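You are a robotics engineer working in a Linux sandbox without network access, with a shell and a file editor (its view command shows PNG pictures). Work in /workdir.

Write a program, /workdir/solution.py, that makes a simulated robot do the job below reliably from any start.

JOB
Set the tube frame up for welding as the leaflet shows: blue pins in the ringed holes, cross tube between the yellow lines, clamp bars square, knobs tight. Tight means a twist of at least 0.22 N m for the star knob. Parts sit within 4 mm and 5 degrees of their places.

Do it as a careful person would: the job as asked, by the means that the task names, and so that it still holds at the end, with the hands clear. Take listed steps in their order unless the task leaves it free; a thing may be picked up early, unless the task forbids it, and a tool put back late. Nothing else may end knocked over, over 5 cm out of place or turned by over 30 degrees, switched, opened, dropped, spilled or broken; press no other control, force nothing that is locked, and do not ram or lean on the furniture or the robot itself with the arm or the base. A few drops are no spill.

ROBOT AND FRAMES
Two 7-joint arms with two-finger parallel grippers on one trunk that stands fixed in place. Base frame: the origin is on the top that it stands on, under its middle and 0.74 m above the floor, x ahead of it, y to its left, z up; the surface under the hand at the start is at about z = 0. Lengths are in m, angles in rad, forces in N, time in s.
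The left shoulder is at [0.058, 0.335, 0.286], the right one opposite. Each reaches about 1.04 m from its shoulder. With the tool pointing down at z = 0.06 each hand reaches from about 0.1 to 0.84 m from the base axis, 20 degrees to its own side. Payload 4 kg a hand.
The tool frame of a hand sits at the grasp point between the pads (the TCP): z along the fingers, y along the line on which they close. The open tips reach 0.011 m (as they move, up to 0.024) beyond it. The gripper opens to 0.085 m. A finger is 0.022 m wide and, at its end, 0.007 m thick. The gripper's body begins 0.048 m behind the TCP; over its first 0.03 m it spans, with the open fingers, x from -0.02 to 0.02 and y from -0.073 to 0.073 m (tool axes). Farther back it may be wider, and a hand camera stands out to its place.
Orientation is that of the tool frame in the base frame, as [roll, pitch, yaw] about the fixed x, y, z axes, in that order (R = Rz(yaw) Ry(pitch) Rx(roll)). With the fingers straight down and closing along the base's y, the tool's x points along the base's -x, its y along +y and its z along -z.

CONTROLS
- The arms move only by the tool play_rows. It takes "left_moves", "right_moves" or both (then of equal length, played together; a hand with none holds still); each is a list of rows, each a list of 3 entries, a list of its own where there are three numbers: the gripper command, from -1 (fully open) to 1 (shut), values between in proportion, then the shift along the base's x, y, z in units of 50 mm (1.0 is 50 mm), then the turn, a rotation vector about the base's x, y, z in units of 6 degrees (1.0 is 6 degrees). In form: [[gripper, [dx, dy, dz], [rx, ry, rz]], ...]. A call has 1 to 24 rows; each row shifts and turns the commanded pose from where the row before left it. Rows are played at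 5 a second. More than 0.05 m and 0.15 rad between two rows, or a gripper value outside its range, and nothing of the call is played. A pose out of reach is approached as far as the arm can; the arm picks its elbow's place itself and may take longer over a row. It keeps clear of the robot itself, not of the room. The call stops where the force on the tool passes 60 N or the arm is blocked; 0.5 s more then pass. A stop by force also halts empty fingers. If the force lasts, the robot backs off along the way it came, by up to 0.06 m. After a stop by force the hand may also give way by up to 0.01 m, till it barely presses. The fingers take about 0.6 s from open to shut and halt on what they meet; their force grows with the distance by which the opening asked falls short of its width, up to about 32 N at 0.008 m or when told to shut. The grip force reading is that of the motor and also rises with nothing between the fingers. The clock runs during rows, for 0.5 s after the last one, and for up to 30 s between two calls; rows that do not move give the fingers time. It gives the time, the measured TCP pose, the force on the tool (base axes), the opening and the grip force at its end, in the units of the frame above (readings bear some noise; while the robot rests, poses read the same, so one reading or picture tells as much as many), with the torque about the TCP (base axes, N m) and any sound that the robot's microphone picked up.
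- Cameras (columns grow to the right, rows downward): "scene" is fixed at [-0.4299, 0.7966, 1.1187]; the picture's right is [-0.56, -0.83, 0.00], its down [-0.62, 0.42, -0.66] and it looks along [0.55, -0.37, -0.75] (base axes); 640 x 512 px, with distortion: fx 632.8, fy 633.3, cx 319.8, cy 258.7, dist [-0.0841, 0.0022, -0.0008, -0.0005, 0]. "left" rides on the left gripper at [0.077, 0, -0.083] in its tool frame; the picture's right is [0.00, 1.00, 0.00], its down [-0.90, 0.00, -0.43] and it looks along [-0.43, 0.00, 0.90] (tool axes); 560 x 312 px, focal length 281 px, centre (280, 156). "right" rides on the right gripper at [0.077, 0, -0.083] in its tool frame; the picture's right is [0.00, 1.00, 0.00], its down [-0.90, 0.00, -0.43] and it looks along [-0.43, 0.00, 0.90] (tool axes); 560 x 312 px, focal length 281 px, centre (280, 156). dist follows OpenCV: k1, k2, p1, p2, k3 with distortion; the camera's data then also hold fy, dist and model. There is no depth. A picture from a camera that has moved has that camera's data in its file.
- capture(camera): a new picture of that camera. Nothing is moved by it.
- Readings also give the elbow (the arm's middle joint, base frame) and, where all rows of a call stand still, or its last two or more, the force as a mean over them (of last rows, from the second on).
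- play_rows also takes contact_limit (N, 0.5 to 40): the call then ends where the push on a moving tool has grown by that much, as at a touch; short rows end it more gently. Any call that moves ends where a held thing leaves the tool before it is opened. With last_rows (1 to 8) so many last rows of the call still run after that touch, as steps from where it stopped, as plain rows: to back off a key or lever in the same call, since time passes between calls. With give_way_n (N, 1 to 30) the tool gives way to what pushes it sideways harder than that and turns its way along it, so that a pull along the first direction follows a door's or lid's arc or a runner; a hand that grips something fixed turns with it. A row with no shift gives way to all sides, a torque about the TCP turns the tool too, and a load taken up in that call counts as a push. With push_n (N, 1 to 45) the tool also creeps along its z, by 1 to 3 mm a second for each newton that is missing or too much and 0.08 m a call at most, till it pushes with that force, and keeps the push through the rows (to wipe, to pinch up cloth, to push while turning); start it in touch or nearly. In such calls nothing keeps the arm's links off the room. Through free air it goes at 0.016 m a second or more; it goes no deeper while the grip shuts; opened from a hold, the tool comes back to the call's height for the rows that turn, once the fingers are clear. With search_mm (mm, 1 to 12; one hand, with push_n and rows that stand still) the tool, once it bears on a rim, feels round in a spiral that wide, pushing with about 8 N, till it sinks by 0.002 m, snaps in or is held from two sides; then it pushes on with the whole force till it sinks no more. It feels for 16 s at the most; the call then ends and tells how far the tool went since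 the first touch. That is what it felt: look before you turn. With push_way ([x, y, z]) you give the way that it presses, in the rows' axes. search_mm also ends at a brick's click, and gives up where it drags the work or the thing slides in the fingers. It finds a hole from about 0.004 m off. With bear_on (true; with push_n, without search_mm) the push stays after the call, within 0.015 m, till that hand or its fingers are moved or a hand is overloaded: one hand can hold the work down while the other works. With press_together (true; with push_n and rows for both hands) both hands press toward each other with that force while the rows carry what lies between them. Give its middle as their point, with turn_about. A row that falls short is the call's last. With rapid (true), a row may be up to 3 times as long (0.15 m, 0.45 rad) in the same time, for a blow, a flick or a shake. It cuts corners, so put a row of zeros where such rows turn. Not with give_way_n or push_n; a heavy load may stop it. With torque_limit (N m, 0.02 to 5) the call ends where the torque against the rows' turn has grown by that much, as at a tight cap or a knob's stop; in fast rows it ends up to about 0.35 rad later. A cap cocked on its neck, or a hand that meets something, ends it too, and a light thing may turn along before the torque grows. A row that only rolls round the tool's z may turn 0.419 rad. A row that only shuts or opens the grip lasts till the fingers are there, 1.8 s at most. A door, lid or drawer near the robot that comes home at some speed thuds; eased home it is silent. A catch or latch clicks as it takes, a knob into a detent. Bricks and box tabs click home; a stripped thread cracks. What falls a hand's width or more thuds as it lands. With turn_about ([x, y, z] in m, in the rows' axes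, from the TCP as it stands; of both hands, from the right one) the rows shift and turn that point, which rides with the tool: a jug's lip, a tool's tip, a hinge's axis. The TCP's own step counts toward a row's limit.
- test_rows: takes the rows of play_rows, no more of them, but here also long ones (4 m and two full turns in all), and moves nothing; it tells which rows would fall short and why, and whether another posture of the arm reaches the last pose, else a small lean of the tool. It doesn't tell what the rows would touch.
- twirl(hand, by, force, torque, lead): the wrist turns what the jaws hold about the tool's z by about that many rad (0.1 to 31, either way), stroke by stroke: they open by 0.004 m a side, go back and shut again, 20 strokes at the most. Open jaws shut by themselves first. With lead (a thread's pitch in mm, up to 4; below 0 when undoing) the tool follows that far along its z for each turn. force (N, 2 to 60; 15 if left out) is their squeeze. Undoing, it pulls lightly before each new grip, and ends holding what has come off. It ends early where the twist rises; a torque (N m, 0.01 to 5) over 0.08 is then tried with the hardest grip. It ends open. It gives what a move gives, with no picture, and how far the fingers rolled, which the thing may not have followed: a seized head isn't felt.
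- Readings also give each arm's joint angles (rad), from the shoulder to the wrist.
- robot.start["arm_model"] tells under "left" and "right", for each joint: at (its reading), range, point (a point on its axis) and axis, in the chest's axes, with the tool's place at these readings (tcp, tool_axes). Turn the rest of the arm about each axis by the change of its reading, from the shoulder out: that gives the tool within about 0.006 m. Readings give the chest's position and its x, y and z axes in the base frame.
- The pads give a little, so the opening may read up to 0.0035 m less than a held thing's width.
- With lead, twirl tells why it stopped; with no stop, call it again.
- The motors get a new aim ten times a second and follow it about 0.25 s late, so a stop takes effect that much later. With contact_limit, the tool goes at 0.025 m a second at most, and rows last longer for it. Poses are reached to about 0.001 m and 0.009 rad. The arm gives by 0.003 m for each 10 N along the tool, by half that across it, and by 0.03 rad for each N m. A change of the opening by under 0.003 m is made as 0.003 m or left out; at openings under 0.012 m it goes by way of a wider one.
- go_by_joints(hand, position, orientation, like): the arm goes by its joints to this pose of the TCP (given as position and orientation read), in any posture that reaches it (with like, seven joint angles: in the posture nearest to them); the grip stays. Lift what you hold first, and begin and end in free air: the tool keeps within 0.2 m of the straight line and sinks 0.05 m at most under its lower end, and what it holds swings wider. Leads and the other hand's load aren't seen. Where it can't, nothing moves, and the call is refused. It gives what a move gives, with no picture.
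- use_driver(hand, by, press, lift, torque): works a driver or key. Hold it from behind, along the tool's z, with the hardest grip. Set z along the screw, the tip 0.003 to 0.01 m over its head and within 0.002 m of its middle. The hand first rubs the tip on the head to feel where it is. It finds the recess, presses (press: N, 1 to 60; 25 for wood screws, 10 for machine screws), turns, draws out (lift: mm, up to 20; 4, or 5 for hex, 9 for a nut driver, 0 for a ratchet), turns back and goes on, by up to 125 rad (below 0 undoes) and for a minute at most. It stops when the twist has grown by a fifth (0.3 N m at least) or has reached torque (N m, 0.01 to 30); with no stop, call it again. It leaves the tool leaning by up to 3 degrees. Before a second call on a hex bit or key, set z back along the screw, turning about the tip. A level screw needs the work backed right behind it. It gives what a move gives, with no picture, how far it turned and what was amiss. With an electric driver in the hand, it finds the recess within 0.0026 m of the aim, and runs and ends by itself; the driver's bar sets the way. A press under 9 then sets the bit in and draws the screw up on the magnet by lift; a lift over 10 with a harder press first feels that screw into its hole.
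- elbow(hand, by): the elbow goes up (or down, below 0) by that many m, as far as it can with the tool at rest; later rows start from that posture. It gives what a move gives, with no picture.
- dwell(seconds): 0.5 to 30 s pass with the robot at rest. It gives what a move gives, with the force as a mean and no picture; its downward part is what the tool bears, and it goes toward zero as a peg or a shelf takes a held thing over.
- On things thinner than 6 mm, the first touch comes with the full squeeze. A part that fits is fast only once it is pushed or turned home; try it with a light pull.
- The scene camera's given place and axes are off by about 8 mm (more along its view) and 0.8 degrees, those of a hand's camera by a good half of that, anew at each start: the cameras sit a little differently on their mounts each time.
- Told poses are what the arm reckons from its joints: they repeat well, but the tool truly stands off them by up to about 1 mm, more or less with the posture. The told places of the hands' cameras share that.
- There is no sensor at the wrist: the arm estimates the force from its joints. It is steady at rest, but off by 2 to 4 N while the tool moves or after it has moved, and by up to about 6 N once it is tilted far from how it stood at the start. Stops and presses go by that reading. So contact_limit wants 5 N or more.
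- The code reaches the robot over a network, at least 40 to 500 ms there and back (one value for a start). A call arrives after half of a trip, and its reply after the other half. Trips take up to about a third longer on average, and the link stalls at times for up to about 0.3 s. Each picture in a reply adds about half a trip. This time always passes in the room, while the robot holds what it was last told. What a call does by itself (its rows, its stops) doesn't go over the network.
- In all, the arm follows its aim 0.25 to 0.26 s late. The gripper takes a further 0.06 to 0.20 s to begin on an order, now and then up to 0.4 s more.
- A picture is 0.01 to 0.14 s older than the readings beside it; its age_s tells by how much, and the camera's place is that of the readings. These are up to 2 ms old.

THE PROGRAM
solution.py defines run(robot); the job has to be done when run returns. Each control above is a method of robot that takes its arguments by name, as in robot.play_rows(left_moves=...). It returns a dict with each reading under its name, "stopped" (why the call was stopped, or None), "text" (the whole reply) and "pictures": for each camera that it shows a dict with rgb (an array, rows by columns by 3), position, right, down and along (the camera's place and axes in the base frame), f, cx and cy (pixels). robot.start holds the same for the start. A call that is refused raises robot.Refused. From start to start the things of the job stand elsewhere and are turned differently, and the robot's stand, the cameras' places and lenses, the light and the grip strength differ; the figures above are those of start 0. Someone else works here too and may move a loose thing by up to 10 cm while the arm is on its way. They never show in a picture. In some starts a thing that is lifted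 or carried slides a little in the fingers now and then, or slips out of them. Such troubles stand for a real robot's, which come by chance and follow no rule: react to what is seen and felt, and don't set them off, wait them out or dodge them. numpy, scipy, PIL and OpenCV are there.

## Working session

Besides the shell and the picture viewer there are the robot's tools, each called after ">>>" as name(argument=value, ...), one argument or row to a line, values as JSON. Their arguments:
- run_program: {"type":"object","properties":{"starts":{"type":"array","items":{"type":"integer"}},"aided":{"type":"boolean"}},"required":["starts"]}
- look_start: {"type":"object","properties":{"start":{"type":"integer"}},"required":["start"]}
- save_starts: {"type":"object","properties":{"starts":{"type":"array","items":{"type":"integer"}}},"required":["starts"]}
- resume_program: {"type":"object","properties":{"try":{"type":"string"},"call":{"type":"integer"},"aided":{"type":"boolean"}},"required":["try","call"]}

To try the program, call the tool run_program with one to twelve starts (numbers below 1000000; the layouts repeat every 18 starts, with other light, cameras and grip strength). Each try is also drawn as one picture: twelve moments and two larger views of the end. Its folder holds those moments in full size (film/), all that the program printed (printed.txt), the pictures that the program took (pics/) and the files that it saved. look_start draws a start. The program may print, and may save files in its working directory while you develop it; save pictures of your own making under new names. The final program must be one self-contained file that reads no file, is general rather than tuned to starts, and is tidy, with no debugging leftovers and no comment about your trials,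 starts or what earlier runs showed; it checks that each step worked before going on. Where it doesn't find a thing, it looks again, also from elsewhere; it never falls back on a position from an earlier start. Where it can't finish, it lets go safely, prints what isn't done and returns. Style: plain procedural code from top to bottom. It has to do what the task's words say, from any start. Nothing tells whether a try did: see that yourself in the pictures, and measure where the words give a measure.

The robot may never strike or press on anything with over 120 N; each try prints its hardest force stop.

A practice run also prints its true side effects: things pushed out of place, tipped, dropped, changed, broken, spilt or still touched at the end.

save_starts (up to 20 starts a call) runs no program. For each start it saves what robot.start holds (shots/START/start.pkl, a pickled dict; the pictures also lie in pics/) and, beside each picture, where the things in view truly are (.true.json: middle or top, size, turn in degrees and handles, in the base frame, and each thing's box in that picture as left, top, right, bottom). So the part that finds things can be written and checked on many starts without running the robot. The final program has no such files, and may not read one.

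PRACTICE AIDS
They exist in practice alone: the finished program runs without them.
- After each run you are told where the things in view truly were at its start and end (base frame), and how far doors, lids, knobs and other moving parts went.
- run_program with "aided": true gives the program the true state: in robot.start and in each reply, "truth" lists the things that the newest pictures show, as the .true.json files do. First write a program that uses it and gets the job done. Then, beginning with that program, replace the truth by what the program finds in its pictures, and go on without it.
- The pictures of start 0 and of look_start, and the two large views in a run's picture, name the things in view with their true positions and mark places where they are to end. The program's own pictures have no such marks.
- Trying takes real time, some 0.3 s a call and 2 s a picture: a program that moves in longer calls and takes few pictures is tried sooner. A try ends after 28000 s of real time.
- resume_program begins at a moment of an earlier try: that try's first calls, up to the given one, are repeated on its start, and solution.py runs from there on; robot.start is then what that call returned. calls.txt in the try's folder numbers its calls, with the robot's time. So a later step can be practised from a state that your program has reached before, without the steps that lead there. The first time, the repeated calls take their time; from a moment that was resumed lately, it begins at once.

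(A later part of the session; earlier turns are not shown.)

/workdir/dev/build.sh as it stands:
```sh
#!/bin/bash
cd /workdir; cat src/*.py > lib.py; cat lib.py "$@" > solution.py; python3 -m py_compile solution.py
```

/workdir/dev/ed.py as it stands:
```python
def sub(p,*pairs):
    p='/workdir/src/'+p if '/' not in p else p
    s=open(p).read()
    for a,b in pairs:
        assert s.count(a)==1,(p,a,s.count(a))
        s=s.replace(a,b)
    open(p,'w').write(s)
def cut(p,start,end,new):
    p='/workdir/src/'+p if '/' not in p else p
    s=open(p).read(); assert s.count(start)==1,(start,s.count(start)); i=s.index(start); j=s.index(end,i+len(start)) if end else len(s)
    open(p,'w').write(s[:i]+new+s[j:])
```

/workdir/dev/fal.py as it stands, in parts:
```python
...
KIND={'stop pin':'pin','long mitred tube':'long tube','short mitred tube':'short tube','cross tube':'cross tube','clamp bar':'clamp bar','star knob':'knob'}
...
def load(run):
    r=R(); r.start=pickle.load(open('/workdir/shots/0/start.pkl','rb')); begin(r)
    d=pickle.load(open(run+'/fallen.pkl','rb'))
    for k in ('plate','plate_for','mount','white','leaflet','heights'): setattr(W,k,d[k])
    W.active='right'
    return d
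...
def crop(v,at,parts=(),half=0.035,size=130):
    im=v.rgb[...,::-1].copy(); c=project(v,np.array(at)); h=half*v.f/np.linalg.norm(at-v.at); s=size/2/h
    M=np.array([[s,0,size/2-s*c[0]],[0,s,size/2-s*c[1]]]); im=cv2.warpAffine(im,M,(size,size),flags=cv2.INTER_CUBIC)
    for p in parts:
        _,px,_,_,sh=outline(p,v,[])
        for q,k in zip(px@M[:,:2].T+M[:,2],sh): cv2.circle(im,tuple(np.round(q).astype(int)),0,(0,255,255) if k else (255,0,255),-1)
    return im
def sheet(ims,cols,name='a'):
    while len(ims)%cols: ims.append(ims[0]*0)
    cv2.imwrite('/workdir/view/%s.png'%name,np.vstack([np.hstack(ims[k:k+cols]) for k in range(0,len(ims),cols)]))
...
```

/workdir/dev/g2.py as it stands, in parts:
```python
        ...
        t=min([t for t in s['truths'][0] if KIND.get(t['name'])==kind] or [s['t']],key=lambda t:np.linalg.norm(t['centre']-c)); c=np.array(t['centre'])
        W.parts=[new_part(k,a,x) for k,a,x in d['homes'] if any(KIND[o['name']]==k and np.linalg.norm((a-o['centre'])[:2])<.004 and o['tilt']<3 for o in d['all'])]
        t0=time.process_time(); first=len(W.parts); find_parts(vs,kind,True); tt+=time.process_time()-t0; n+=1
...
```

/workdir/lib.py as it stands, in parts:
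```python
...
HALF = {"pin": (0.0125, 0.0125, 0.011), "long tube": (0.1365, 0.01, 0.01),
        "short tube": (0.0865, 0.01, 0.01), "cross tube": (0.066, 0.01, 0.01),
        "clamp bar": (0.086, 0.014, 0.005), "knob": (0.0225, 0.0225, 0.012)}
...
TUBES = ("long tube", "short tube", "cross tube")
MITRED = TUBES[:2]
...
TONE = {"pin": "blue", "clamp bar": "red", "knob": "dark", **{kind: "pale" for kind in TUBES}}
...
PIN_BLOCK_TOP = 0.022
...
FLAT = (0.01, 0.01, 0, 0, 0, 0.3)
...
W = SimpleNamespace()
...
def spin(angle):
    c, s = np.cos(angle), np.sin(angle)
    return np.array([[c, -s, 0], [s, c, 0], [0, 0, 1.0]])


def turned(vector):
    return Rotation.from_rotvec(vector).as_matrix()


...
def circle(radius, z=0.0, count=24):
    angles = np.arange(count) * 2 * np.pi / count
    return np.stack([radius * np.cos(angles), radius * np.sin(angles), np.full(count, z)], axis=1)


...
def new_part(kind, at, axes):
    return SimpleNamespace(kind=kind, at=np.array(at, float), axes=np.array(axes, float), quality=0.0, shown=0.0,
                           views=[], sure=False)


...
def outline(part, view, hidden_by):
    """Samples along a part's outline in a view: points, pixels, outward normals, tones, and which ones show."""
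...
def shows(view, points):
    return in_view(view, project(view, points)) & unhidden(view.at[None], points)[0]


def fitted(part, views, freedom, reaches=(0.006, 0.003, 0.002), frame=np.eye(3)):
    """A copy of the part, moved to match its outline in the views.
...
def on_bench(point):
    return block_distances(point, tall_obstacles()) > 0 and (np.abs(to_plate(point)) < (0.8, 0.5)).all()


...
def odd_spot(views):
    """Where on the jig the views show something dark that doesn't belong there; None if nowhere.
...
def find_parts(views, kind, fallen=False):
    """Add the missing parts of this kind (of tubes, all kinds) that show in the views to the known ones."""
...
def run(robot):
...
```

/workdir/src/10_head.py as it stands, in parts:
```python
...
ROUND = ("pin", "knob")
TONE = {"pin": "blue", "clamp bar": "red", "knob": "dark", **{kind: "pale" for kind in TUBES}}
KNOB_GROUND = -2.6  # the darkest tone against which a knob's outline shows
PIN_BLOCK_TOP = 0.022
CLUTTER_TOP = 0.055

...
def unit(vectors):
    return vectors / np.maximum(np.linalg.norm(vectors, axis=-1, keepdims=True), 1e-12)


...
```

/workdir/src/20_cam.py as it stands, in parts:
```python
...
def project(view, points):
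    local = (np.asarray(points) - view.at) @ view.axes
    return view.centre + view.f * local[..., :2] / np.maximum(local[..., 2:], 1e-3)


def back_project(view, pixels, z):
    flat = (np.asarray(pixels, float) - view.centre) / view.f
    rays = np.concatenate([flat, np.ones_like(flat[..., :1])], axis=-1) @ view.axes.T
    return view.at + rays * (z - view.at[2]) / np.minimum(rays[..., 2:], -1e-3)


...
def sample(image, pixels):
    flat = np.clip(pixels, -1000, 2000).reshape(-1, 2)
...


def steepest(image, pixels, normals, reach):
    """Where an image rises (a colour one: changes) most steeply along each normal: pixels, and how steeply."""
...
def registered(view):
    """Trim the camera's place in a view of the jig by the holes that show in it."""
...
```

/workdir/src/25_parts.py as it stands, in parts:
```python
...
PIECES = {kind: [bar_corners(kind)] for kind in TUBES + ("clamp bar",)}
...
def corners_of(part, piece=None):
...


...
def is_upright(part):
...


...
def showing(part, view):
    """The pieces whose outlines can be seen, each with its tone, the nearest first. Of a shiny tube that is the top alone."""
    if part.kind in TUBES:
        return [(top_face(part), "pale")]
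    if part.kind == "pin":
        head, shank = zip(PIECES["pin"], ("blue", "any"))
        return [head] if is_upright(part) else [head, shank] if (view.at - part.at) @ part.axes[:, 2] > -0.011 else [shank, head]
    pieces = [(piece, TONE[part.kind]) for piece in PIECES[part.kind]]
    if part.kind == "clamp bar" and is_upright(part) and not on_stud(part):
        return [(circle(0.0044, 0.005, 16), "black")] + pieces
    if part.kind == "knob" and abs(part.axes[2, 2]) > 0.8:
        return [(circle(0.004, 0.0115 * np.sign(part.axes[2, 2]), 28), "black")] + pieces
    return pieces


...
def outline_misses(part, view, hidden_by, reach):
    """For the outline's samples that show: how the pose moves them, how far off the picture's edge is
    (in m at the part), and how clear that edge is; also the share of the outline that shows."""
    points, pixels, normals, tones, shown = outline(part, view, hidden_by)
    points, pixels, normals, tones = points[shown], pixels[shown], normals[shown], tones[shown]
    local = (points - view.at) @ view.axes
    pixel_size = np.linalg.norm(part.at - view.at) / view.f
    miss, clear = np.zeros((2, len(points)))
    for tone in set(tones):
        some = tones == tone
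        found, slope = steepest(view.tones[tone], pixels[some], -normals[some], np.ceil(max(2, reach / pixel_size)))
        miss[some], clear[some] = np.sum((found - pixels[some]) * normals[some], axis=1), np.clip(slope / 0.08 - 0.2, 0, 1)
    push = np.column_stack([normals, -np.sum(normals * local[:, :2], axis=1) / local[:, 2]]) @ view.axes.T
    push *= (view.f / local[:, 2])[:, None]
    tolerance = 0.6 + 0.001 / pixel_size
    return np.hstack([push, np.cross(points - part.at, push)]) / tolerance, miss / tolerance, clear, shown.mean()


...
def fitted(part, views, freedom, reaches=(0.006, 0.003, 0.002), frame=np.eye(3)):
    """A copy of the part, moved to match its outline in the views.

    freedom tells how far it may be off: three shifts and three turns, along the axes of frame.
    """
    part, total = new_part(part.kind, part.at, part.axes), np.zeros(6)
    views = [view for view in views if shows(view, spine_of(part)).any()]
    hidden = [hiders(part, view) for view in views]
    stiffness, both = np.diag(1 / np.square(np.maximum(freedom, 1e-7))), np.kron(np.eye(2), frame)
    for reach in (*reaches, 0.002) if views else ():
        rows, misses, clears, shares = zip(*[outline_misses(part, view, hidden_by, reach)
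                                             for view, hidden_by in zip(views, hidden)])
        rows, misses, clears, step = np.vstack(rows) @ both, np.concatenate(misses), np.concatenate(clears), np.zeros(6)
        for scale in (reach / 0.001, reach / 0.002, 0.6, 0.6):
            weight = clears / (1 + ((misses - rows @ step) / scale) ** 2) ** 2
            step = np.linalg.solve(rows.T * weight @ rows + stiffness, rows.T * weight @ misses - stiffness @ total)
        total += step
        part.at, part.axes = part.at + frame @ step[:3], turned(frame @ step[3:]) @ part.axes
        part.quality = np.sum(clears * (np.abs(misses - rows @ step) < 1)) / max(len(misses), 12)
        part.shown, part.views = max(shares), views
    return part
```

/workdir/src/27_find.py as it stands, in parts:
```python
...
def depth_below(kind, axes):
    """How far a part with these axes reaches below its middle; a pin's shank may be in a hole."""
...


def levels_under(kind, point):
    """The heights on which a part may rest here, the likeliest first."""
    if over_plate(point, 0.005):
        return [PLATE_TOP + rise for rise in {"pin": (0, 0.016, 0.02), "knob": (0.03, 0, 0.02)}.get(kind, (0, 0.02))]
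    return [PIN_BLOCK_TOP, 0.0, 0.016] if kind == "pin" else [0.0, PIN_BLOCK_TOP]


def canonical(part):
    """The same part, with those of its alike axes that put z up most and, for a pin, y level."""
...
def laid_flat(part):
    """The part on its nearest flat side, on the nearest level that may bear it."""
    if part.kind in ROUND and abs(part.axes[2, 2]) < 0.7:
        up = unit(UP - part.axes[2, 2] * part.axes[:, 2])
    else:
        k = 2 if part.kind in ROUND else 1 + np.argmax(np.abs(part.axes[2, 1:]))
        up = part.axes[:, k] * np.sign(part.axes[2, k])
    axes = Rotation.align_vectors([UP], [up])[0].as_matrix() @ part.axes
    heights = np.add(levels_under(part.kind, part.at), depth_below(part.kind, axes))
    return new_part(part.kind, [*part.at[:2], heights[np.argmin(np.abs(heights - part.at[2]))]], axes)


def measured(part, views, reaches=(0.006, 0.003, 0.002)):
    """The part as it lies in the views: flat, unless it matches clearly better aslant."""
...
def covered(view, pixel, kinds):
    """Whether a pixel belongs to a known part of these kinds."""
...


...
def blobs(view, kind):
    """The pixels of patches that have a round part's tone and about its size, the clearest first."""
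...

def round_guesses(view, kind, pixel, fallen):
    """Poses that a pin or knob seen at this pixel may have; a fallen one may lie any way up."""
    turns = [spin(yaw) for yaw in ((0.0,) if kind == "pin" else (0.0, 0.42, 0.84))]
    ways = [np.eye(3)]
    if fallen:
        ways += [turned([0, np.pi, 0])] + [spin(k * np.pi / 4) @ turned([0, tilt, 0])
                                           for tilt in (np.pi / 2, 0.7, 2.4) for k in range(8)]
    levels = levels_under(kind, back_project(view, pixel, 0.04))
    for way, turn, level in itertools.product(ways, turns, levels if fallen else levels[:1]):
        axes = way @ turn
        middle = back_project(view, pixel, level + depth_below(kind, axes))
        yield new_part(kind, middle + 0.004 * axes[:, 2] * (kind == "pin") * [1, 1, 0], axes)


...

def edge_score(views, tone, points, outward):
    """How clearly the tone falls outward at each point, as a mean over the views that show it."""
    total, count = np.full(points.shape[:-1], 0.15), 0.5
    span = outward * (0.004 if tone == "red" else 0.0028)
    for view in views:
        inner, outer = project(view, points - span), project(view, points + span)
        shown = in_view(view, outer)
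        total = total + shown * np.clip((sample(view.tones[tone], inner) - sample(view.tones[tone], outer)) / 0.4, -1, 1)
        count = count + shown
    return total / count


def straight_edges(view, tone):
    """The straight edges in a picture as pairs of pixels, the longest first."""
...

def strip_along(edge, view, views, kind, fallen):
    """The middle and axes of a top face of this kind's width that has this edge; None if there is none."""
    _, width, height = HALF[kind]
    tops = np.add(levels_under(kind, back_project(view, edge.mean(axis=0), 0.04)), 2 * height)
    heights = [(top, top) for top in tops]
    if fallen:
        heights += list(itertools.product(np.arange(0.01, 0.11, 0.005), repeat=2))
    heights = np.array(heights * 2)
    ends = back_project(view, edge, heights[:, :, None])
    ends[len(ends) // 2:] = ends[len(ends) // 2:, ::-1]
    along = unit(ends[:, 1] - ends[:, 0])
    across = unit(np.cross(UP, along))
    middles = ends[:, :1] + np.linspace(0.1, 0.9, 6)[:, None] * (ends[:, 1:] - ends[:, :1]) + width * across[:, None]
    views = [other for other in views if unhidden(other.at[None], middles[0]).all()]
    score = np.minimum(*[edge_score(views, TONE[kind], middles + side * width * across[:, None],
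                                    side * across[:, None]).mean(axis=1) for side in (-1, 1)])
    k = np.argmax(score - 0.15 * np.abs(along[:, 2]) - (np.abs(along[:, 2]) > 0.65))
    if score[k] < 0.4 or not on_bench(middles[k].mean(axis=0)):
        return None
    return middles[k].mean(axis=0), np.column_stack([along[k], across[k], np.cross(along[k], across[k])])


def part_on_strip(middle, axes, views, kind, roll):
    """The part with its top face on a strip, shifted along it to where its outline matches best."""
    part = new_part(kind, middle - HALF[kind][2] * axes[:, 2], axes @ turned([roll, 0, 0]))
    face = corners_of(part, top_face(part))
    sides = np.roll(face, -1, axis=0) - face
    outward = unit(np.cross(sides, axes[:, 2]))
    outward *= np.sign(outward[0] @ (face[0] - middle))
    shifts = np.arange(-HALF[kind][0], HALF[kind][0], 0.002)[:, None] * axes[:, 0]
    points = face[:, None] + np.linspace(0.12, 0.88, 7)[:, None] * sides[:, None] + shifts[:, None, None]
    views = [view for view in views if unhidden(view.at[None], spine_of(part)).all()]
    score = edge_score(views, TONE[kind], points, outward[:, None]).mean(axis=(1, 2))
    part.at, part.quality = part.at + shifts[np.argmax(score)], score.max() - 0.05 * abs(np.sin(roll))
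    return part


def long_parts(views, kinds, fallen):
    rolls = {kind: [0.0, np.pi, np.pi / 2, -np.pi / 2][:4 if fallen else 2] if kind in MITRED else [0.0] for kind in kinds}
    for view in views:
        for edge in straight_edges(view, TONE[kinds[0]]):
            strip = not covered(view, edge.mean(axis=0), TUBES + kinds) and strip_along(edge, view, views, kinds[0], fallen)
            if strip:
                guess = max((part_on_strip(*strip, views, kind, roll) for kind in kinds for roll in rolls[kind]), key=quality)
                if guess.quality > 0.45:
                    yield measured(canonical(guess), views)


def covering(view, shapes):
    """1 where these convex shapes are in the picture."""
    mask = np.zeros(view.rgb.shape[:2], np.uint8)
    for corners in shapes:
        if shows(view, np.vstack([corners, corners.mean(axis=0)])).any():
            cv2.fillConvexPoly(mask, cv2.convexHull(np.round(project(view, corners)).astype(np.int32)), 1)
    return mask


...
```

```bash
cd /workdir && python - <<'E'
import sys; sys.path.insert(0,'dev')
from ed import *
sub('27_find.py',('{"pin": (0, 0.016, 0.02), "knob"','{"pin": (0, 0.016), "knob"'),
('[PIN_BLOCK_TOP, 0.0, 0.016] if','[PIN_BLOCK_TOP, 0.0, 0.016, PIN_BLOCK_TOP + 0.016] if'))
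cut('27_find.py','def round_guesses(','def edge_score','''def round_guesses(view, views, kind, pixel, fallen):
    """Poses that a pin or knob seen at this pixel may have; a fallen one may lie any way up."""
    turns = [spin(yaw) for yaw in ((0.0,) if kind == "pin" else (0.21, 0.63, 1.05))]
    ways, levels = [np.eye(3)], levels_under(kind, back_project(view, pixel, 0.04))
    if fallen:
        ways += [turned([0, np.pi, 0])] + [spin(k * np.pi / 6) @ turned([0, tilt, 0])
                                           for tilt in (np.pi / 2, 0.9, 2.5) for k in range(12)]
    for way in ways:
        guesses = [new_part(kind, back_project(view, pixel, level + depth_below(kind, way @ turn)), way @ turn)
                   for turn in turns for level in (levels if fallen else levels[:1])]
        scores = [likeness(guess, views) for guess in guesses]
        yield from (guesses[k] for k in np.argsort(scores)[::-1][:1 if abs(way[2, 2]) < 1 else 3] if scores[k] > 0.35)


def round_parts(views, kind, fallen):
    for view in views:
        for pixel in blobs(view, kind):
            if not covered(view, pixel, HALF):
                guesses = [fitted(guess, views, FLAT, (0.008, 0.005)) for guess in round_guesses(view, views, kind, pixel, fallen)]
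                if guesses:
                    yield max((measured(guess, views) for guess in sorted(guesses, key=quality)[-5:]), key=quality)


def likeness(part, views):
    """A quick and lenient measure of how well a part's outline matches the views."""
    steps = [np.zeros(5)]
    for view in views:
        if shows(view, part.at[None])[0]:
            _, pixels, normals, tones, shown = outline(part, view, [])
            normals = normals * 0.004 * view.f / np.linalg.norm(part.at - view.at)
            tone, shown = view.tones[TONE[part.kind]], shown & (tones == TONE[part.kind])
            steps.append(np.clip(sample(tone, pixels - normals) - sample(tone, pixels + normals), -0.5, 0.5)[shown])
    return np.concatenate(steps).mean() / 0.5


''')
E
dev/build.sh; python dev/g2.py pin 2
```

```text
56.0 t90 ok  err [ 0.1 -0.9 -0.5] tilt 90 q 0.78 s 1.00
56.3 t90 ok  err [-0.5  0.2 -0.5] tilt 90 q 0.81 s 1.00
56.4 t90 ok  err [-0.1 -0.2 -0.5] tilt 90 q 0.85 s 1.00
57.4 t90 BAD err [ 8.9  1.6 -4.3] tilt 3 q 0.71 s 0.81
61.0 t90 ok  err [ 0.9  0.2 -0.5] tilt 90 q 0.81 s 1.00
62.1 t180 NONE
62.2 t90 NONE
62.3 t90 NONE
62.4 t0 NONE
62.5 t90 NONE
63.1 t90 ok  err [-1.   0.9  0.5] tilt 90 q 0.74 s 1.00
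64.2 t90 BAD err [-11.4 -10.9  -0.5] tilt 90 q 0.75 s 1.00
64.3 t90 ok  err [-0.4 -0.5 -0.5] tilt 90 q 0.85 s 1.00
65.2 t90 ok  err [ 0.   0.  -0.5] tilt 90 q 0.82 s 1.00
65.3 t0 ok  err [-0.2 -0.1  0. ] tilt 0 q 0.82 s 1.00
7 bad of 34 cpu 1.3
```

View /workdir/view/a.png

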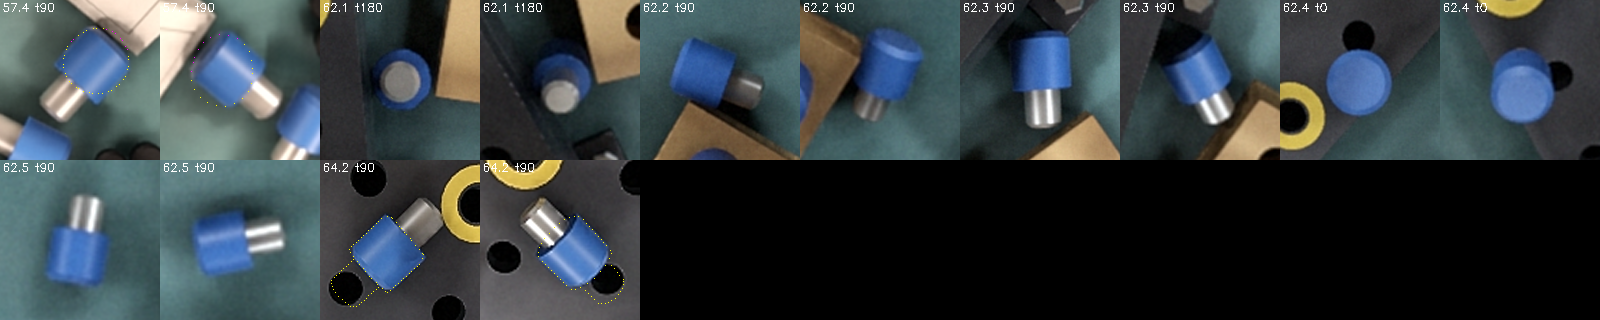

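```bash
cd /workdir && python - <<'E'
import sys; sys.path.insert(0,'dev')
from ed import *
sub('25_parts.py',('''        found, slope = steepest(view.tones[tone], pixels[some], -normals[some], np.ceil(max(2, reach / pixel_size)))
''','''        found, slope = steepest(view.tones[tone], pixels[some], -normals[some],
                                1 if tone == "any" else np.ceil(max(2, reach / pixel_size)))
'''),
('''    tolerance = 0.6 + 0.001 / pixel_size
    return np.hstack([push, np.cross(points - part.at, push)]) / tolerance, miss / tolerance, clear, shown.mean()
''','''    weight = (tones != "any") / (0.6 + 0.001 / pixel_size)
    return np.hstack([push, np.cross(points - part.at, push)]) * weight[:, None], miss * weight, clear, shown.mean()
'''),
('''    """For the outline's samples that show: how the pose moves them, how far off the picture's edge is
    (in m at the part), and how clear that edge is; also the share of the outline that shows."""''',
'''    """For the outline's samples that show: how the pose moves them, how far off the picture's edge is,
    and how clear that edge is; also the share of the outline that shows. A pin's shiny shank doesn't pull."""'''))
sub('dev/g2.py',("for o in d['all'])]","for ts in d['far_truths'] for o in ts if o['name'] in KIND)]"),("KIND[o['name']]==k","KIND.get(o['name'])==k"))
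E
dev/build.sh; python dev/g2.py pin 2;  python dev/g2.py pin 3
```

```text
56.2 t79 BAD err [-1.1 -0.1  1.5] tilt 90 q 0.89 s 1.00
58.0 t0 ok  err [-0.  -0.5  0. ] tilt 0 q 0.81 s 1.00
62.1 t180 NONE
62.2 t90 NONE
62.3 t90 NONE
62.4 t0 NONE
62.5 t90 NONE
65.3 t0 ok  err [-0.2 -0.1  0. ] tilt 0 q 0.84 s 1.00
6 bad of 34 cpu 1.2
56.2 t79 BAD err [-1.1 -0.2  1.5] tilt 90 q 0.83 s 1.00
56.3 t90 ok  err [-1.3  0.2 -0.5] tilt 90 q 0.84 s 1.00
62.1 t180 NONE
62.2 t90 NONE
62.3 t90 NONE
62.4 t0 NONE
62.5 t90 NONE
63.1 t90 ok  err [-1.1  0.8  0.5] tilt 90 q 0.84 s 1.00
65.2 t90 ok  err [ 0.3 -0.8 -0.5] tilt 90 q 0.85 s 1.00
6 bad of 34 cpu 1.7
```

```bash
cd /workdir && grep -h "sample\|Trouble\|DROP pin" runs/019_start62/printed.txt | cut -c1-150; cd dev; python - <<'E'
from fal import *
d=load('/workdir/runs/019_start62')
print([(k,a) for k,a,x in d['homes'] if k=='pin'])
for i in (2,4,5):
    s=d['samples'][i]; vs=[view(j) for j in s['views']][:2]
    c=np.array(s['t']['centre']); print(project(vs[0],c),blobs(vs[0],'pin'),sample(vs[0].tones['blue'],project(vs[0],c)), on_bench(c))
    W.parts=[]; find_parts(vs,'pin',True); print([(p.at,p.quality) for p in W.parts])
E
```

```text
[194 315s p28] DROP pin at [ 0.2678 -0.0581  0.1036] yaw 3.2 up 1.000 q0.00 s0.00 | err [25.9 13.9 70.6] mm tilt 0 yaw -143.0
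[212 341s p29] DROP pin at [0.417  0.0082 0.1115] yaw -150.5 up 1.000 q0.00 s0.00 | err [175.   80.2  78.5] mm tilt 0 yaw -143.0
[226 358s p30] DROP pin at [ 0.1956 -0.0142  0.1047] yaw 165.7 up 1.000 q0.00 s0.00 | err [-10.4   9.8  71.7] mm tilt 0 yaw -143.0
[242 379s p31] DROP pin at [ 0.2577 -0.0292  0.1074] yaw 97.4 up 1.000 q0.00 s0.00 | err [15.7 42.8 74.4] mm tilt 0 yaw -143.0
[260 402s p32] DROP pin at [ 0.1384 -0.151   0.1796] yaw 165.8 up 0.710 q0.00 s0.00 | err [-14.7 -13.8 148.9] mm tilt 0 yaw -143.0
[316 502s p42] sample {'name': 'star knob', 'centre': [0.367, -0.224, 0.014], 'size': [0.042, 0.044, 0.024], 'yaw': 9.0, 'tilt': 177, 'foot_top_z': [0
[333 526s p46] sample {'name': 'stop pin', 'centre': [0.226, 0.014, 0.019], 'size': [0.025, 0.025, 0.038], 'yaw': -150.0, 'tilt': 180, 'foot_top_z': [
[352 559s p50] sample {'name': 'stop pin', 'centre': [0.076, -0.075, 0.013], 'size': [0.025, 0.025, 0.038], 'yaw': -44.0, 'tilt': 90, 'foot_top_z': [-
[370 585s p54] sample {'name': 'stop pin', 'centre': [0.287, -0.055, 0.012], 'size': [0.025, 0.025, 0.038], 'yaw': -86.0, 'tilt': 90, 'foot_top_z': [-
[390 616s p58] sample {'name': 'stop pin', 'centre': [0.42, 0.011, 0.055], 'size': [0.025, 0.025, 0.038], 'yaw': -122.0, 'tilt': 0, 'foot_top_z': [0.0
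[405 639s p62] sample {'name': 'stop pin', 'centre': [0.161, -0.275, 0.013], 'size': [0.025, 0.025, 0.038], 'yaw': -168.0, 'tilt': 90, 'foot_top_z': [
[433 691s p66] sample {'name': 'clamp bar', 'centre': [0.022, -0.144, 0.014], 'size': [0.028, 0.172, 0.01], 'yaw': -127.0, 'tilt': 90, 'foot_top_z': [
[445 706s p70] sample {'name': 'star knob', 'centre': [0.347, 0.029, 0.049], 'size': [0.042, 0.044, 0.024], 'yaw': 58.0, 'tilt': 36, 'foot_top_z': [0.
[('pin', array([ 0.1944, -0.106 ,  0.033 ])), ('pin', array([ 0.1482, -0.1411,  0.033 ])), ('pin', array([ 0.2411, -0.0714,  0.033 ])), ('pin', array([ 0.1119, -0.0928,  0.033 ])), ('pin', array([ 0.1583, -0.0576,  0.033 ])), ('pin', array([ 0.2048, -0.0225,  0.033 ]))]
[280.622  116.6886] [array([279.0759, 197.3764]), array([269.2184, 107.7977]), array([486.1555, 263.1534])] 1.3850806 True
[(array([ 0.1118, -0.093 ,  0.033 ]), np.float64(1.0)), (array([ 0.0699, -0.081 ,  0.0125]), np.float64(0.9840578726596303)), (array([ 0.2736, -0.0627,  0.0295]), np.float64(0.8945873242158157)), (array([0.2262, 0.0146, 0.011 ]), np.float64(0.8394796712832018))]
[280.1014 107.8421] [array([276.8562, 102.7672]), array([112.9453, 188.4091])] 1.0761136 True
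[(array([0.4196, 0.0116, 0.063 ]), np.float64(0.922077922077922))]
[278.0531 123.0831] [array([254.2177, 306.9179]), array([277.0595, 130.4664]), array([ 75.9785, 268.9823])] 1.3230022 True
[(array([ 0.1593, -0.2674,  0.0125]), np.float64(0.994336356801435)), (array([ 0.1108, -0.0924,  0.033 ]), np.float64(0.96875)), (array([ 0.2869, -0.0645,  0.0285]), np.float64(0.973922802720751)), (array([ 0.0718, -0.0818,  0.0125]), np.float64(0.9044567527193011))]
```

```bash
cd /workdir && python - <<'E'
import sys; sys.path.insert(0,'dev')
from ed import *
sub('25_parts.py',('''        part.shown, part.views = max(shares), views
    return part
''','''        part.shown, part.views = max(shares), views
    if views and part.kind == "pin" and is_upright(part):
        top = corners_of(part, circle(0.005, 0.011))
        part.quality *= max(np.mean(sample(view.tones["blue"], project(view, top)) > 0.35) for view in views)
    return part
'''))
sub('dev/g2.py',("        t0=time","        W.parts=[p for p in W.parts if run[-2:]!='62']\n        t0=time"))
E
dev/build.sh; python dev/g2.py pin 2;  python dev/g2.py knob 2;  python dev/g2.py knob 3
```

```text
56.2 t79 BAD err [-1.1 -0.1  1.5] tilt 90 q 0.89 s 1.00
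58.0 t0 ok  err [-0.  -0.5  0. ] tilt 0 q 0.81 s 1.00
65.3 t0 ok  err [-0.2 -0.1  0. ] tilt 0 q 0.84 s 1.00
1 bad of 34 cpu 1.4
56.5 t180 NONE
56.6 t56 NONE
57.6 t180 ok  err [-0.8 -1.1 -0. ] tilt 180 q 0.71 s 1.00
58.6 t53 ok  err [ 0.4  0.5 -1.3] tilt 57 q 0.83 s 1.00
59.0 t151 BAD err [ 15.1  -1.8 -12. ] tilt 180 q 0.91 s 1.00
61.4 t46 NONE
61.5 t70 BAD err [-0.8 -0.5  2.6] tilt 90 q 0.73 s 1.00
62.0 t36 NONE
62.7 t36 NONE
63.3 t53 NONE
65.6 t180 NONE
9 bad of 17 cpu 7.1
56.5 t180 NONE
56.6 t56 NONE
57.6 t180 ok  err [-0.7 -1.2 -0. ] tilt 180 q 0.69 s 1.00
58.6 t53 ok  err [ 0.7  0.5 -0.5] tilt 56 q 0.82 s 1.00
59.0 t151 BAD err [ 15.   -1.9 -12. ] tilt 180 q 0.94 s 1.00
61.5 t70 ok  err [ 0.1 -1.5 -0.7] tilt 75 q 0.78 s 1.00
62.0 t36 NONE
62.7 t36 NONE
63.3 t53 BAD err [-6.1  7.   4.8] tilt 128 q 0.84 s 1.00
65.6 t180 NONE
7 bad of 17 cpu 15.3
```

View /workdir/view/a.png

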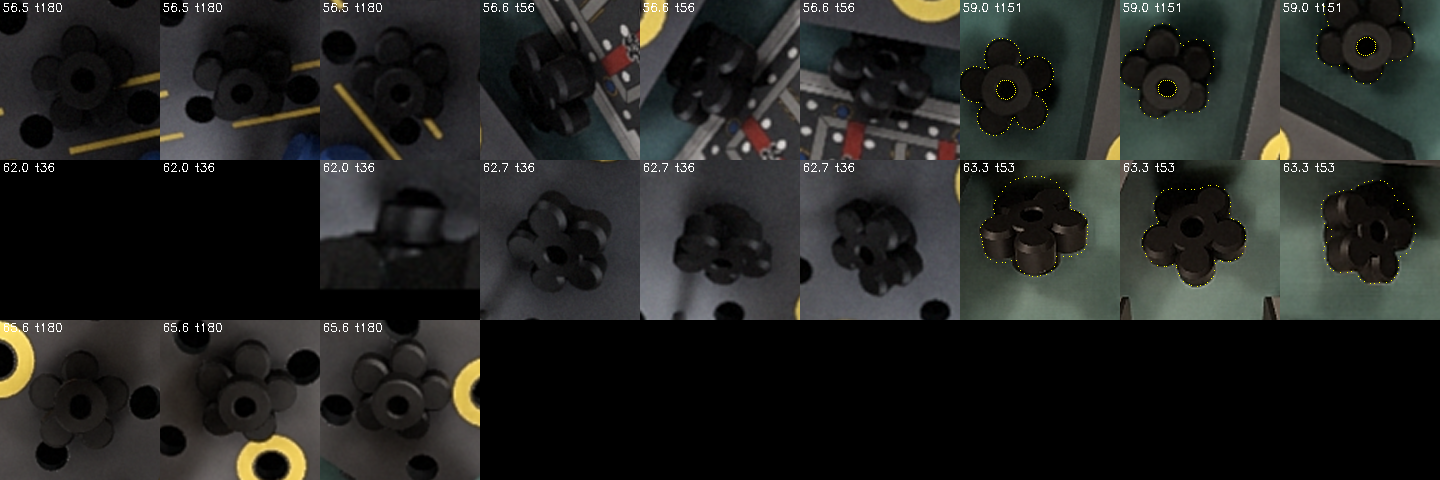

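```bash
cd /workdir && python - <<'E'
import sys; sys.path.insert(0,'dev')
from ed import *
sub('25_parts.py',('''    if part.kind == "pin":
        head, shank = zip(PIECES["pin"], ("blue", "any"))
        return [head] if is_upright(part) else [head, shank] if (view.at - part.at) @ part.axes[:, 2] > -0.011 else [shank, head]
''','''    facing = unit(view.at - part.at) @ part.axes[:, 2]
    if part.kind == "pin":
        head, shank = zip(PIECES["pin"], ("blue", "any"))
        return [head] if is_upright(part) else [head, shank] if facing > -0.05 else [shank, head]
'''),
('''    if part.kind == "knob" and abs(part.axes[2, 2]) > 0.8:
        return [(circle(0.004, 0.0115 * np.sign(part.axes[2, 2]), 28), "black")] + pieces
''','''    if part.kind == "knob" and abs(facing) > 0.45:
        return [(circle(0.004, 0.0115 * np.sign(facing), 28), "black")] + pieces
'''))
sub('10_head.py',('''KNOB_GROUND = -2.6  # the darkest tone against which a knob's outline shows
''','''KNOB_GROUND = -2.6  # the darkest tone against which a knob's outline shows
KNOB_SLANT = 0.925  # the tilt of a knob that rests on its hub and two lobes
'''))
sub('27_find.py',('''    if part.kind in ROUND and abs(part.axes[2, 2]) < 0.7:
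        up = unit(''','''    if part.kind == "knob" and 0.3 < part.axes[2, 2] < 0.88:
        up = max(circle(np.sin(KNOB_SLANT), np.cos(KNOB_SLANT), 5) @ part.axes.T, key=lambda up: up[2])
    elif part.kind in ROUND and abs(part.axes[2, 2]) < 0.7:
        up = unit('''),
('for tilt in (np.pi / 2, 0.9, 2.5) for','for tilt in (np.pi / 2, KNOB_SLANT) for'))
E
dev/build.sh; python dev/g2.py knob 2;  python dev/g2.py knob 3; python dev/g2.py "clamp bar" 2
```

```text
56.5 t180 NONE
56.6 t56 ok  err [-1.4  0.5 -0.6] tilt 53 q 0.85 s 1.00
57.6 t180 NONE
58.5 t180 ok  err [ 0.7 -1.4  0. ] tilt 180 q 0.84 s 1.00
58.6 t53 ok  err [0.8 0.7 0.4] tilt 53 q 0.84 s 1.00
59.0 t151 BAD err [ 15.1  -1.8 -12. ] tilt 180 q 0.91 s 1.00
61.5 t70 BAD err [-0.8 -0.5  2.6] tilt 90 q 0.73 s 1.00
62.0 t36 NONE
62.7 t36 NONE
63.3 t53 NONE
65.6 t180 NONE
8 bad of 17 cpu 6.2
56.5 t180 NONE
56.6 t56 ok  err [-1.2  0.7 -0.6] tilt 53 q 0.76 s 1.00
57.6 t180 NONE
59.0 t151 BAD err [ 15.   -1.9 -12. ] tilt 180 q 0.94 s 1.00
61.5 t70 BAD err [-0.7 -0.5  1. ] tilt 90 q 0.70 s 1.00
62.0 t36 NONE
62.7 t36 NONE
63.3 t53 BAD err [-2.6  0.1  0.4] tilt 53 q 0.89 s 1.00
65.6 t180 NONE
8 bad of 17 cpu 12.6
62.6 t90 NONE
65.5 t90 NONE
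2 bad of 3 cpu 0.3
```

```bash
cd /workdir/dev; cat > g3.py <<'E'
from fal import *
ims=[]
for name in sys.argv[2:]:
    r,i=name.split('.'); d=load(glob.glob('/workdir/runs/*_start%s/fallen.pkl'%r)[-1][:-11]); s=d['samples'][int(i)]; kind=s['kind']
    vs=[view(j) for j in s['views']][:int(sys.argv[1])]; c=np.array(s['t']['centre'])
    for v in vs:
        bl=[b for b in blobs(v,kind) if np.linalg.norm(b-project(v,c))<60]; print(name,project(v,c),bl)
        for b in bl[:1]:
            gs=sorted([fitted(g,vs,FLAT,(0.008,0.005)) for g in round_guesses(v,vs,kind,b,True)],key=quality)[-5:]
            ms=[measured(g,vs) for g in gs]
            print(len(gs),[(round(g.quality,2),round(m.quality,2),int(np.degrees(np.arccos(np.clip(m.axes[2,2],-1,1))))) for g,m in zip(gs,ms)])
            if ms: ims+=[crop(w,c,[max(ms,key=quality)],size=180) for w in vs]
sheet(ims,8)
E
python g3.py 2 63.3 57.6 61.4 | sed 's/np.float64//g'
```

```text
63.3 [280.2039  87.7301] [array([266.9742,  58.335 ])]
5 [((0.37), (0.36), 90), ((0.37), (0.39), 90), ((0.4), (0.43), 89), ((0.42), (0.32), 52), ((0.45), (0.46), 52)]
63.3 [274.1889 145.3537] [array([265.2568, 124.4306])]
5 [((0.38), (0.45), 89), ((0.39), (0.38), 90), ((0.39), (0.42), 52), ((0.41), (0.44), 90), ((0.45), (0.65), 23)]
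57.6 [294.7644  85.6985] [array([305.378 ,  95.9703])]
5 [((0.42), (0.55), 0), ((0.42), (0.4), 52), ((0.43), (0.41), 52), ((0.44), (0.45), 90), ((0.47), (0.41), 52)]
57.6 [276.0891 143.3875] [array([258.5936, 149.5711])]
2 [((0.28), (0.33), 89), ((0.31), (0.32), 90)]
61.4 [285.0875  81.1393] [array([262.6167,  79.5097])]
5 [((0.38), (0.42), 90), ((0.41), (0.41), 52), ((0.41), (0.61), 52), ((0.42), (0.44), 90), ((0.57), (0.58), 59)]
61.4 [296.1444 124.812 ] [array([296.1667, 127.2336])]
5 [((0.6), (0.73), 89), ((0.61), (0.44), 52), ((0.68), (0.7), 0), ((0.69), (1.0), 45), ((0.94), (0.99), 46)]
```

View /workdir/view/a.png

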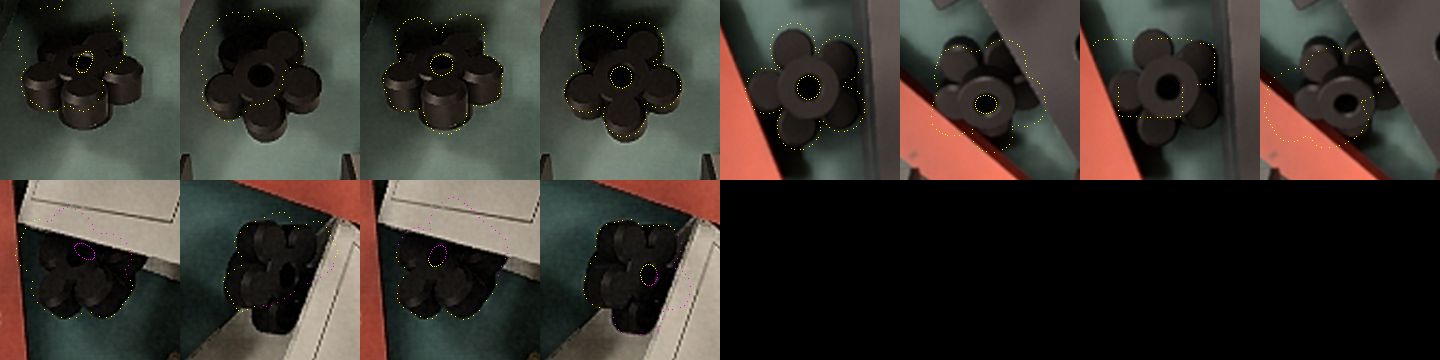

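```bash
cd /workdir && python - <<'E'
import sys; sys.path.insert(0,'dev')
from ed import *
cut('27_find.py','def round_guesses(','def edge_score','''def round_guesses(view, views, kind, pixel, fallen):
    """Poses that a pin or knob seen about this pixel may have; a fallen one may lie any way up."""
    turns = [spin(yaw) for yaw in ((0.0,) if kind == "pin" else (0.0, 0.31, 0.63, 0.94))]
    ways, levels = [np.eye(3)], levels_under(kind, back_project(view, pixel, 0.04))
    if fallen:
        ways += [turned([0, np.pi, 0])] + [spin(k * np.pi / 6) @ turned([0, tilt, 0])
                                           for tilt in (np.pi / 2, KNOB_SLANT) for k in range(12)]
    steps = np.linspace(-0.6, 0.6, 11) * HALF[kind][0]
    shifts = np.array([(x, y, 0) for x in steps for y in steps])
    for axes in (way @ turn for way in ways for turn in turns):
        middles = [back_project(view, pixel, level + depth_below(kind, axes)) for level in (levels if fallen else levels[:1])]
        yield best_placed(new_part(kind, middles[0], axes), views, np.vstack([middle + shifts for middle in middles]))


def best_placed(part, views, places):
    """The part at that of the places where its outline matches the views best, by a quick and lenient measure."""
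    total, count = np.zeros(len(places)), 5
    for view in views:
        _, pixels, normals, tones, shown = outline(part, view, [])
        tone, shown = view.tones[TONE[part.kind]], shown & (tones != "any")
        pixels = pixels[shown] + (project(view, places) - project(view, part.at))[:, None]
        span = normals[shown] * 0.003 * view.f / np.linalg.norm(part.at - view.at)
        total += np.clip((sample(tone, pixels - span) - sample(tone, pixels + span)) / 0.35, -1, 1).sum(axis=1)
        count += shown.sum()
    part.at, part.quality = places[np.argmax(total)], total.max() / count
    return part


def round_parts(views, kind, fallen):
    for view in views:
        for pixel in blobs(view, kind):
            near = [other for other in views if shows(other, back_project(view, pixel[None], 0.025))[0]]
            if near and not covered(view, pixel, HALF):
                guesses = sorted(round_guesses(view, near, kind, pixel, fallen), key=quality)[-16:]
                guesses = sorted((fitted(guess, near, FLAT) for guess in guesses if guess.quality > 0.45), key=quality)[-4:]
                if guesses:
                    yield max((measured(guess, views) for guess in guesses), key=quality)


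''')
sub('27_find.py',('''def strip_along(edge, view, views, kind, fallen):
    """The middle and axes of a top face of this kind's width that has this edge; None if there is none."""
    _, width, height = HALF[kind]
''','''def strip_along(edge, view, views, kind, fallen, roll):
    """The middle and axes of a top face of this kind's width that has this edge; None if there is none."""
    _, width, height = np.abs(HALF[kind] @ turned([roll, 0, 0]))
'''),
('''    part = new_part(kind, middle - HALF[kind][2] * axes[:, 2], axes @ turned([roll, 0, 0]))
''','''    rolled = turned([roll, 0, 0])
    part = new_part(kind, middle - abs(rolled[2] @ HALF[kind]) * axes[:, 2], axes @ rolled)
'''))
cut('27_find.py','def long_parts(','def covering','''def long_parts(views, kinds, fallen):
    rolls = {kind: [0.0, np.pi, np.pi / 2, -np.pi / 2][:4 if fallen else 2] if kind in MITRED else [0.0] for kind in kinds}
    for side, view in itertools.product((0.0, np.pi / 2) if fallen and "clamp bar" in kinds else (0.0,), views):
        for edge in straight_edges(view, TONE[kinds[0]]):
            strip = not covered(view, edge.mean(axis=0), TUBES + kinds) and strip_along(edge, view, views, kinds[0], fallen, side)
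            if strip:
                guess = max((part_on_strip(*strip, views, kind, side + roll) for kind in kinds for roll in rolls[kind]), key=quality)
                if guess.quality > 0.45:
                    yield measured(canonical(guess), views)


''')
E
dev/build.sh; python dev/g2.py knob 2;  python dev/g2.py knob 3; python dev/g2.py "clamp bar" 2; python dev/g2.py "clamp bar" 3;  python dev/g2.py pin 2
```

```text
56.5 t180 NONE
57.6 t180 ok  err [-0.8 -1.1 -0. ] tilt 180 q 0.73 s 1.00
58.5 t180 ok  err [ 0.7 -1.4  0. ] tilt 180 q 0.85 s 1.00
58.6 t53 ok  err [0.8 0.7 0.4] tilt 53 q 0.84 s 1.00
59.0 t151 BAD err [ 15.1  -1.8 -12. ] tilt 180 q 0.92 s 1.00
61.5 t70 NONE
62.0 t36 NONE
62.7 t36 NONE
65.6 t180 NONE
6 bad of 17 cpu 4.9
56.5 t180 NONE
56.6 t56 ok  err [-1.5  0.6 -0.6] tilt 53 q 0.83 s 1.00
57.6 t180 ok  err [-0.7 -1.2 -0. ] tilt 180 q 0.71 s 1.00
58.6 t53 ok  err [0.7 0.7 0.4] tilt 53 q 0.85 s 1.00
59.0 t151 BAD err [ 15.   -1.9 -12. ] tilt 180 q 0.94 s 1.00
61.5 t70 NONE
62.0 t36 NONE
62.7 t36 NONE
63.3 t53 BAD err [-2.6 -0.   0.4] tilt 53 q 0.90 s 1.00
65.6 t180 NONE
7 bad of 17 cpu 10.1
0 bad of 3 cpu 0.4
0 bad of 3 cpu 0.5
56.2 t79 BAD err [-1.1 -0.1  1.5] tilt 90 q 0.89 s 1.00
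65.3 t0 ok  err [-0.2 -0.1  0. ] tilt 0 q 0.82 s 1.00
1 bad of 34 cpu 0.8
```

```bash
cd /workdir/dev; cat > g4.py <<'E'
from fal import *
ims=[]
lib.KNOB_GROUND=float(sys.argv[2])
for name in sys.argv[3:]:
    r,i=name.split('.'); d=load(glob.glob('/workdir/runs/*_start%s/fallen.pkl'%r)[-1][:-11]); s=d['samples'][int(i)]; kind=s['kind']
    vs=[registered(view(j)) for j in s['views']][:int(sys.argv[1])]; c=np.array(s['t']['centre'])
    spot=odd_spot(vs); print(name,c,spot)
    v=vs[0]; b=project(v,c+[.006,-.005,0])
    gs=sorted(round_guesses(v,vs,kind,b,True),key=quality)[-16:]
    print([round(g.quality,2) for g in gs])
    gs=sorted([fitted(g,vs,FLAT) for g in gs],key=quality)[-4:]
    ms=[measured(g,vs) for g in gs]
    print(len(gs),[(round(g.quality,2),round(m.quality,2),int(np.degrees(np.arccos(np.clip(m.axes[2,2],-1,1)))),((m.at-c)*1000).round(1)) for g,m in zip(gs,ms)])
    if ms: ims+=[crop(w,c,[max(ms,key=quality)],size=180) for w in vs]
    for w in vs:
        w.rgb=np.repeat(np.clip((w.tones['dark']+3.2)*130,0,255).astype(np.uint8)[...,None],3,2); ims.append(crop(w,c,size=180))
sheet(ims,6)
E
python g4.py 3 0 56.5 62.7 65.6 | sed 's/np.float64//g'
```

```text
56.5 [0.435 0.13  0.048] [0.4404 0.1328 0.054 ]
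[(0.52), (0.52), (0.52), (0.52), (0.52), (0.53), (0.53), (0.53), (0.54), (0.54), (0.54), (0.55), (0.56), (0.58), (0.62), (0.68)]
4 [((0.5), (0.81), 180, array([ 0.3, -1.5, -0. ])), ((0.81), (0.8), 180, array([ 0.3, -1.5, -0. ])), ((0.81), (0.81), 179, array([ 0.3, -1.5, -0. ])), ((0.82), (0.81), 179, array([ 0.3, -1.5, -0. ]))]
62.7 [0.347 0.029 0.049] [0.3342 0.0276 0.054 ]
[(0.61), (0.61), (0.61), (0.62), (0.62), (0.62), (0.63), (0.63), (0.64), (0.64), (0.65), (0.65), (0.66), (0.66), (0.67), (0.67)]
4 [((0.49), (0.92), 38, array([-0.7, -1.7, -0.4])), ((0.56), (0.93), 38, array([-0.7, -1.6, -0.5])), ((0.58), (0.93), 38, array([-0.7, -1.7, -0.4])), ((0.59), (0.93), 37, array([-0.6, -1.5, -0.5]))]
65.6 [0.26  0.268 0.048] [0.2626 0.2671 0.054 ]
[(0.58), (0.58), (0.58), (0.59), (0.59), (0.59), (0.6), (0.6), (0.61), (0.61), (0.61), (0.63), (0.63), (0.64), (0.68), (0.74)]
4 [((0.57), (0.57), 0, array([ 1.7, -1.5, -0. ])), ((0.84), (0.85), 180, array([ 1.5, -1.3, -0. ])), ((0.85), (0.85), 179, array([ 1.5, -1.3, -0. ])), ((0.85), (0.85), 179, array([ 1.5, -1.3, -0. ]))]
```

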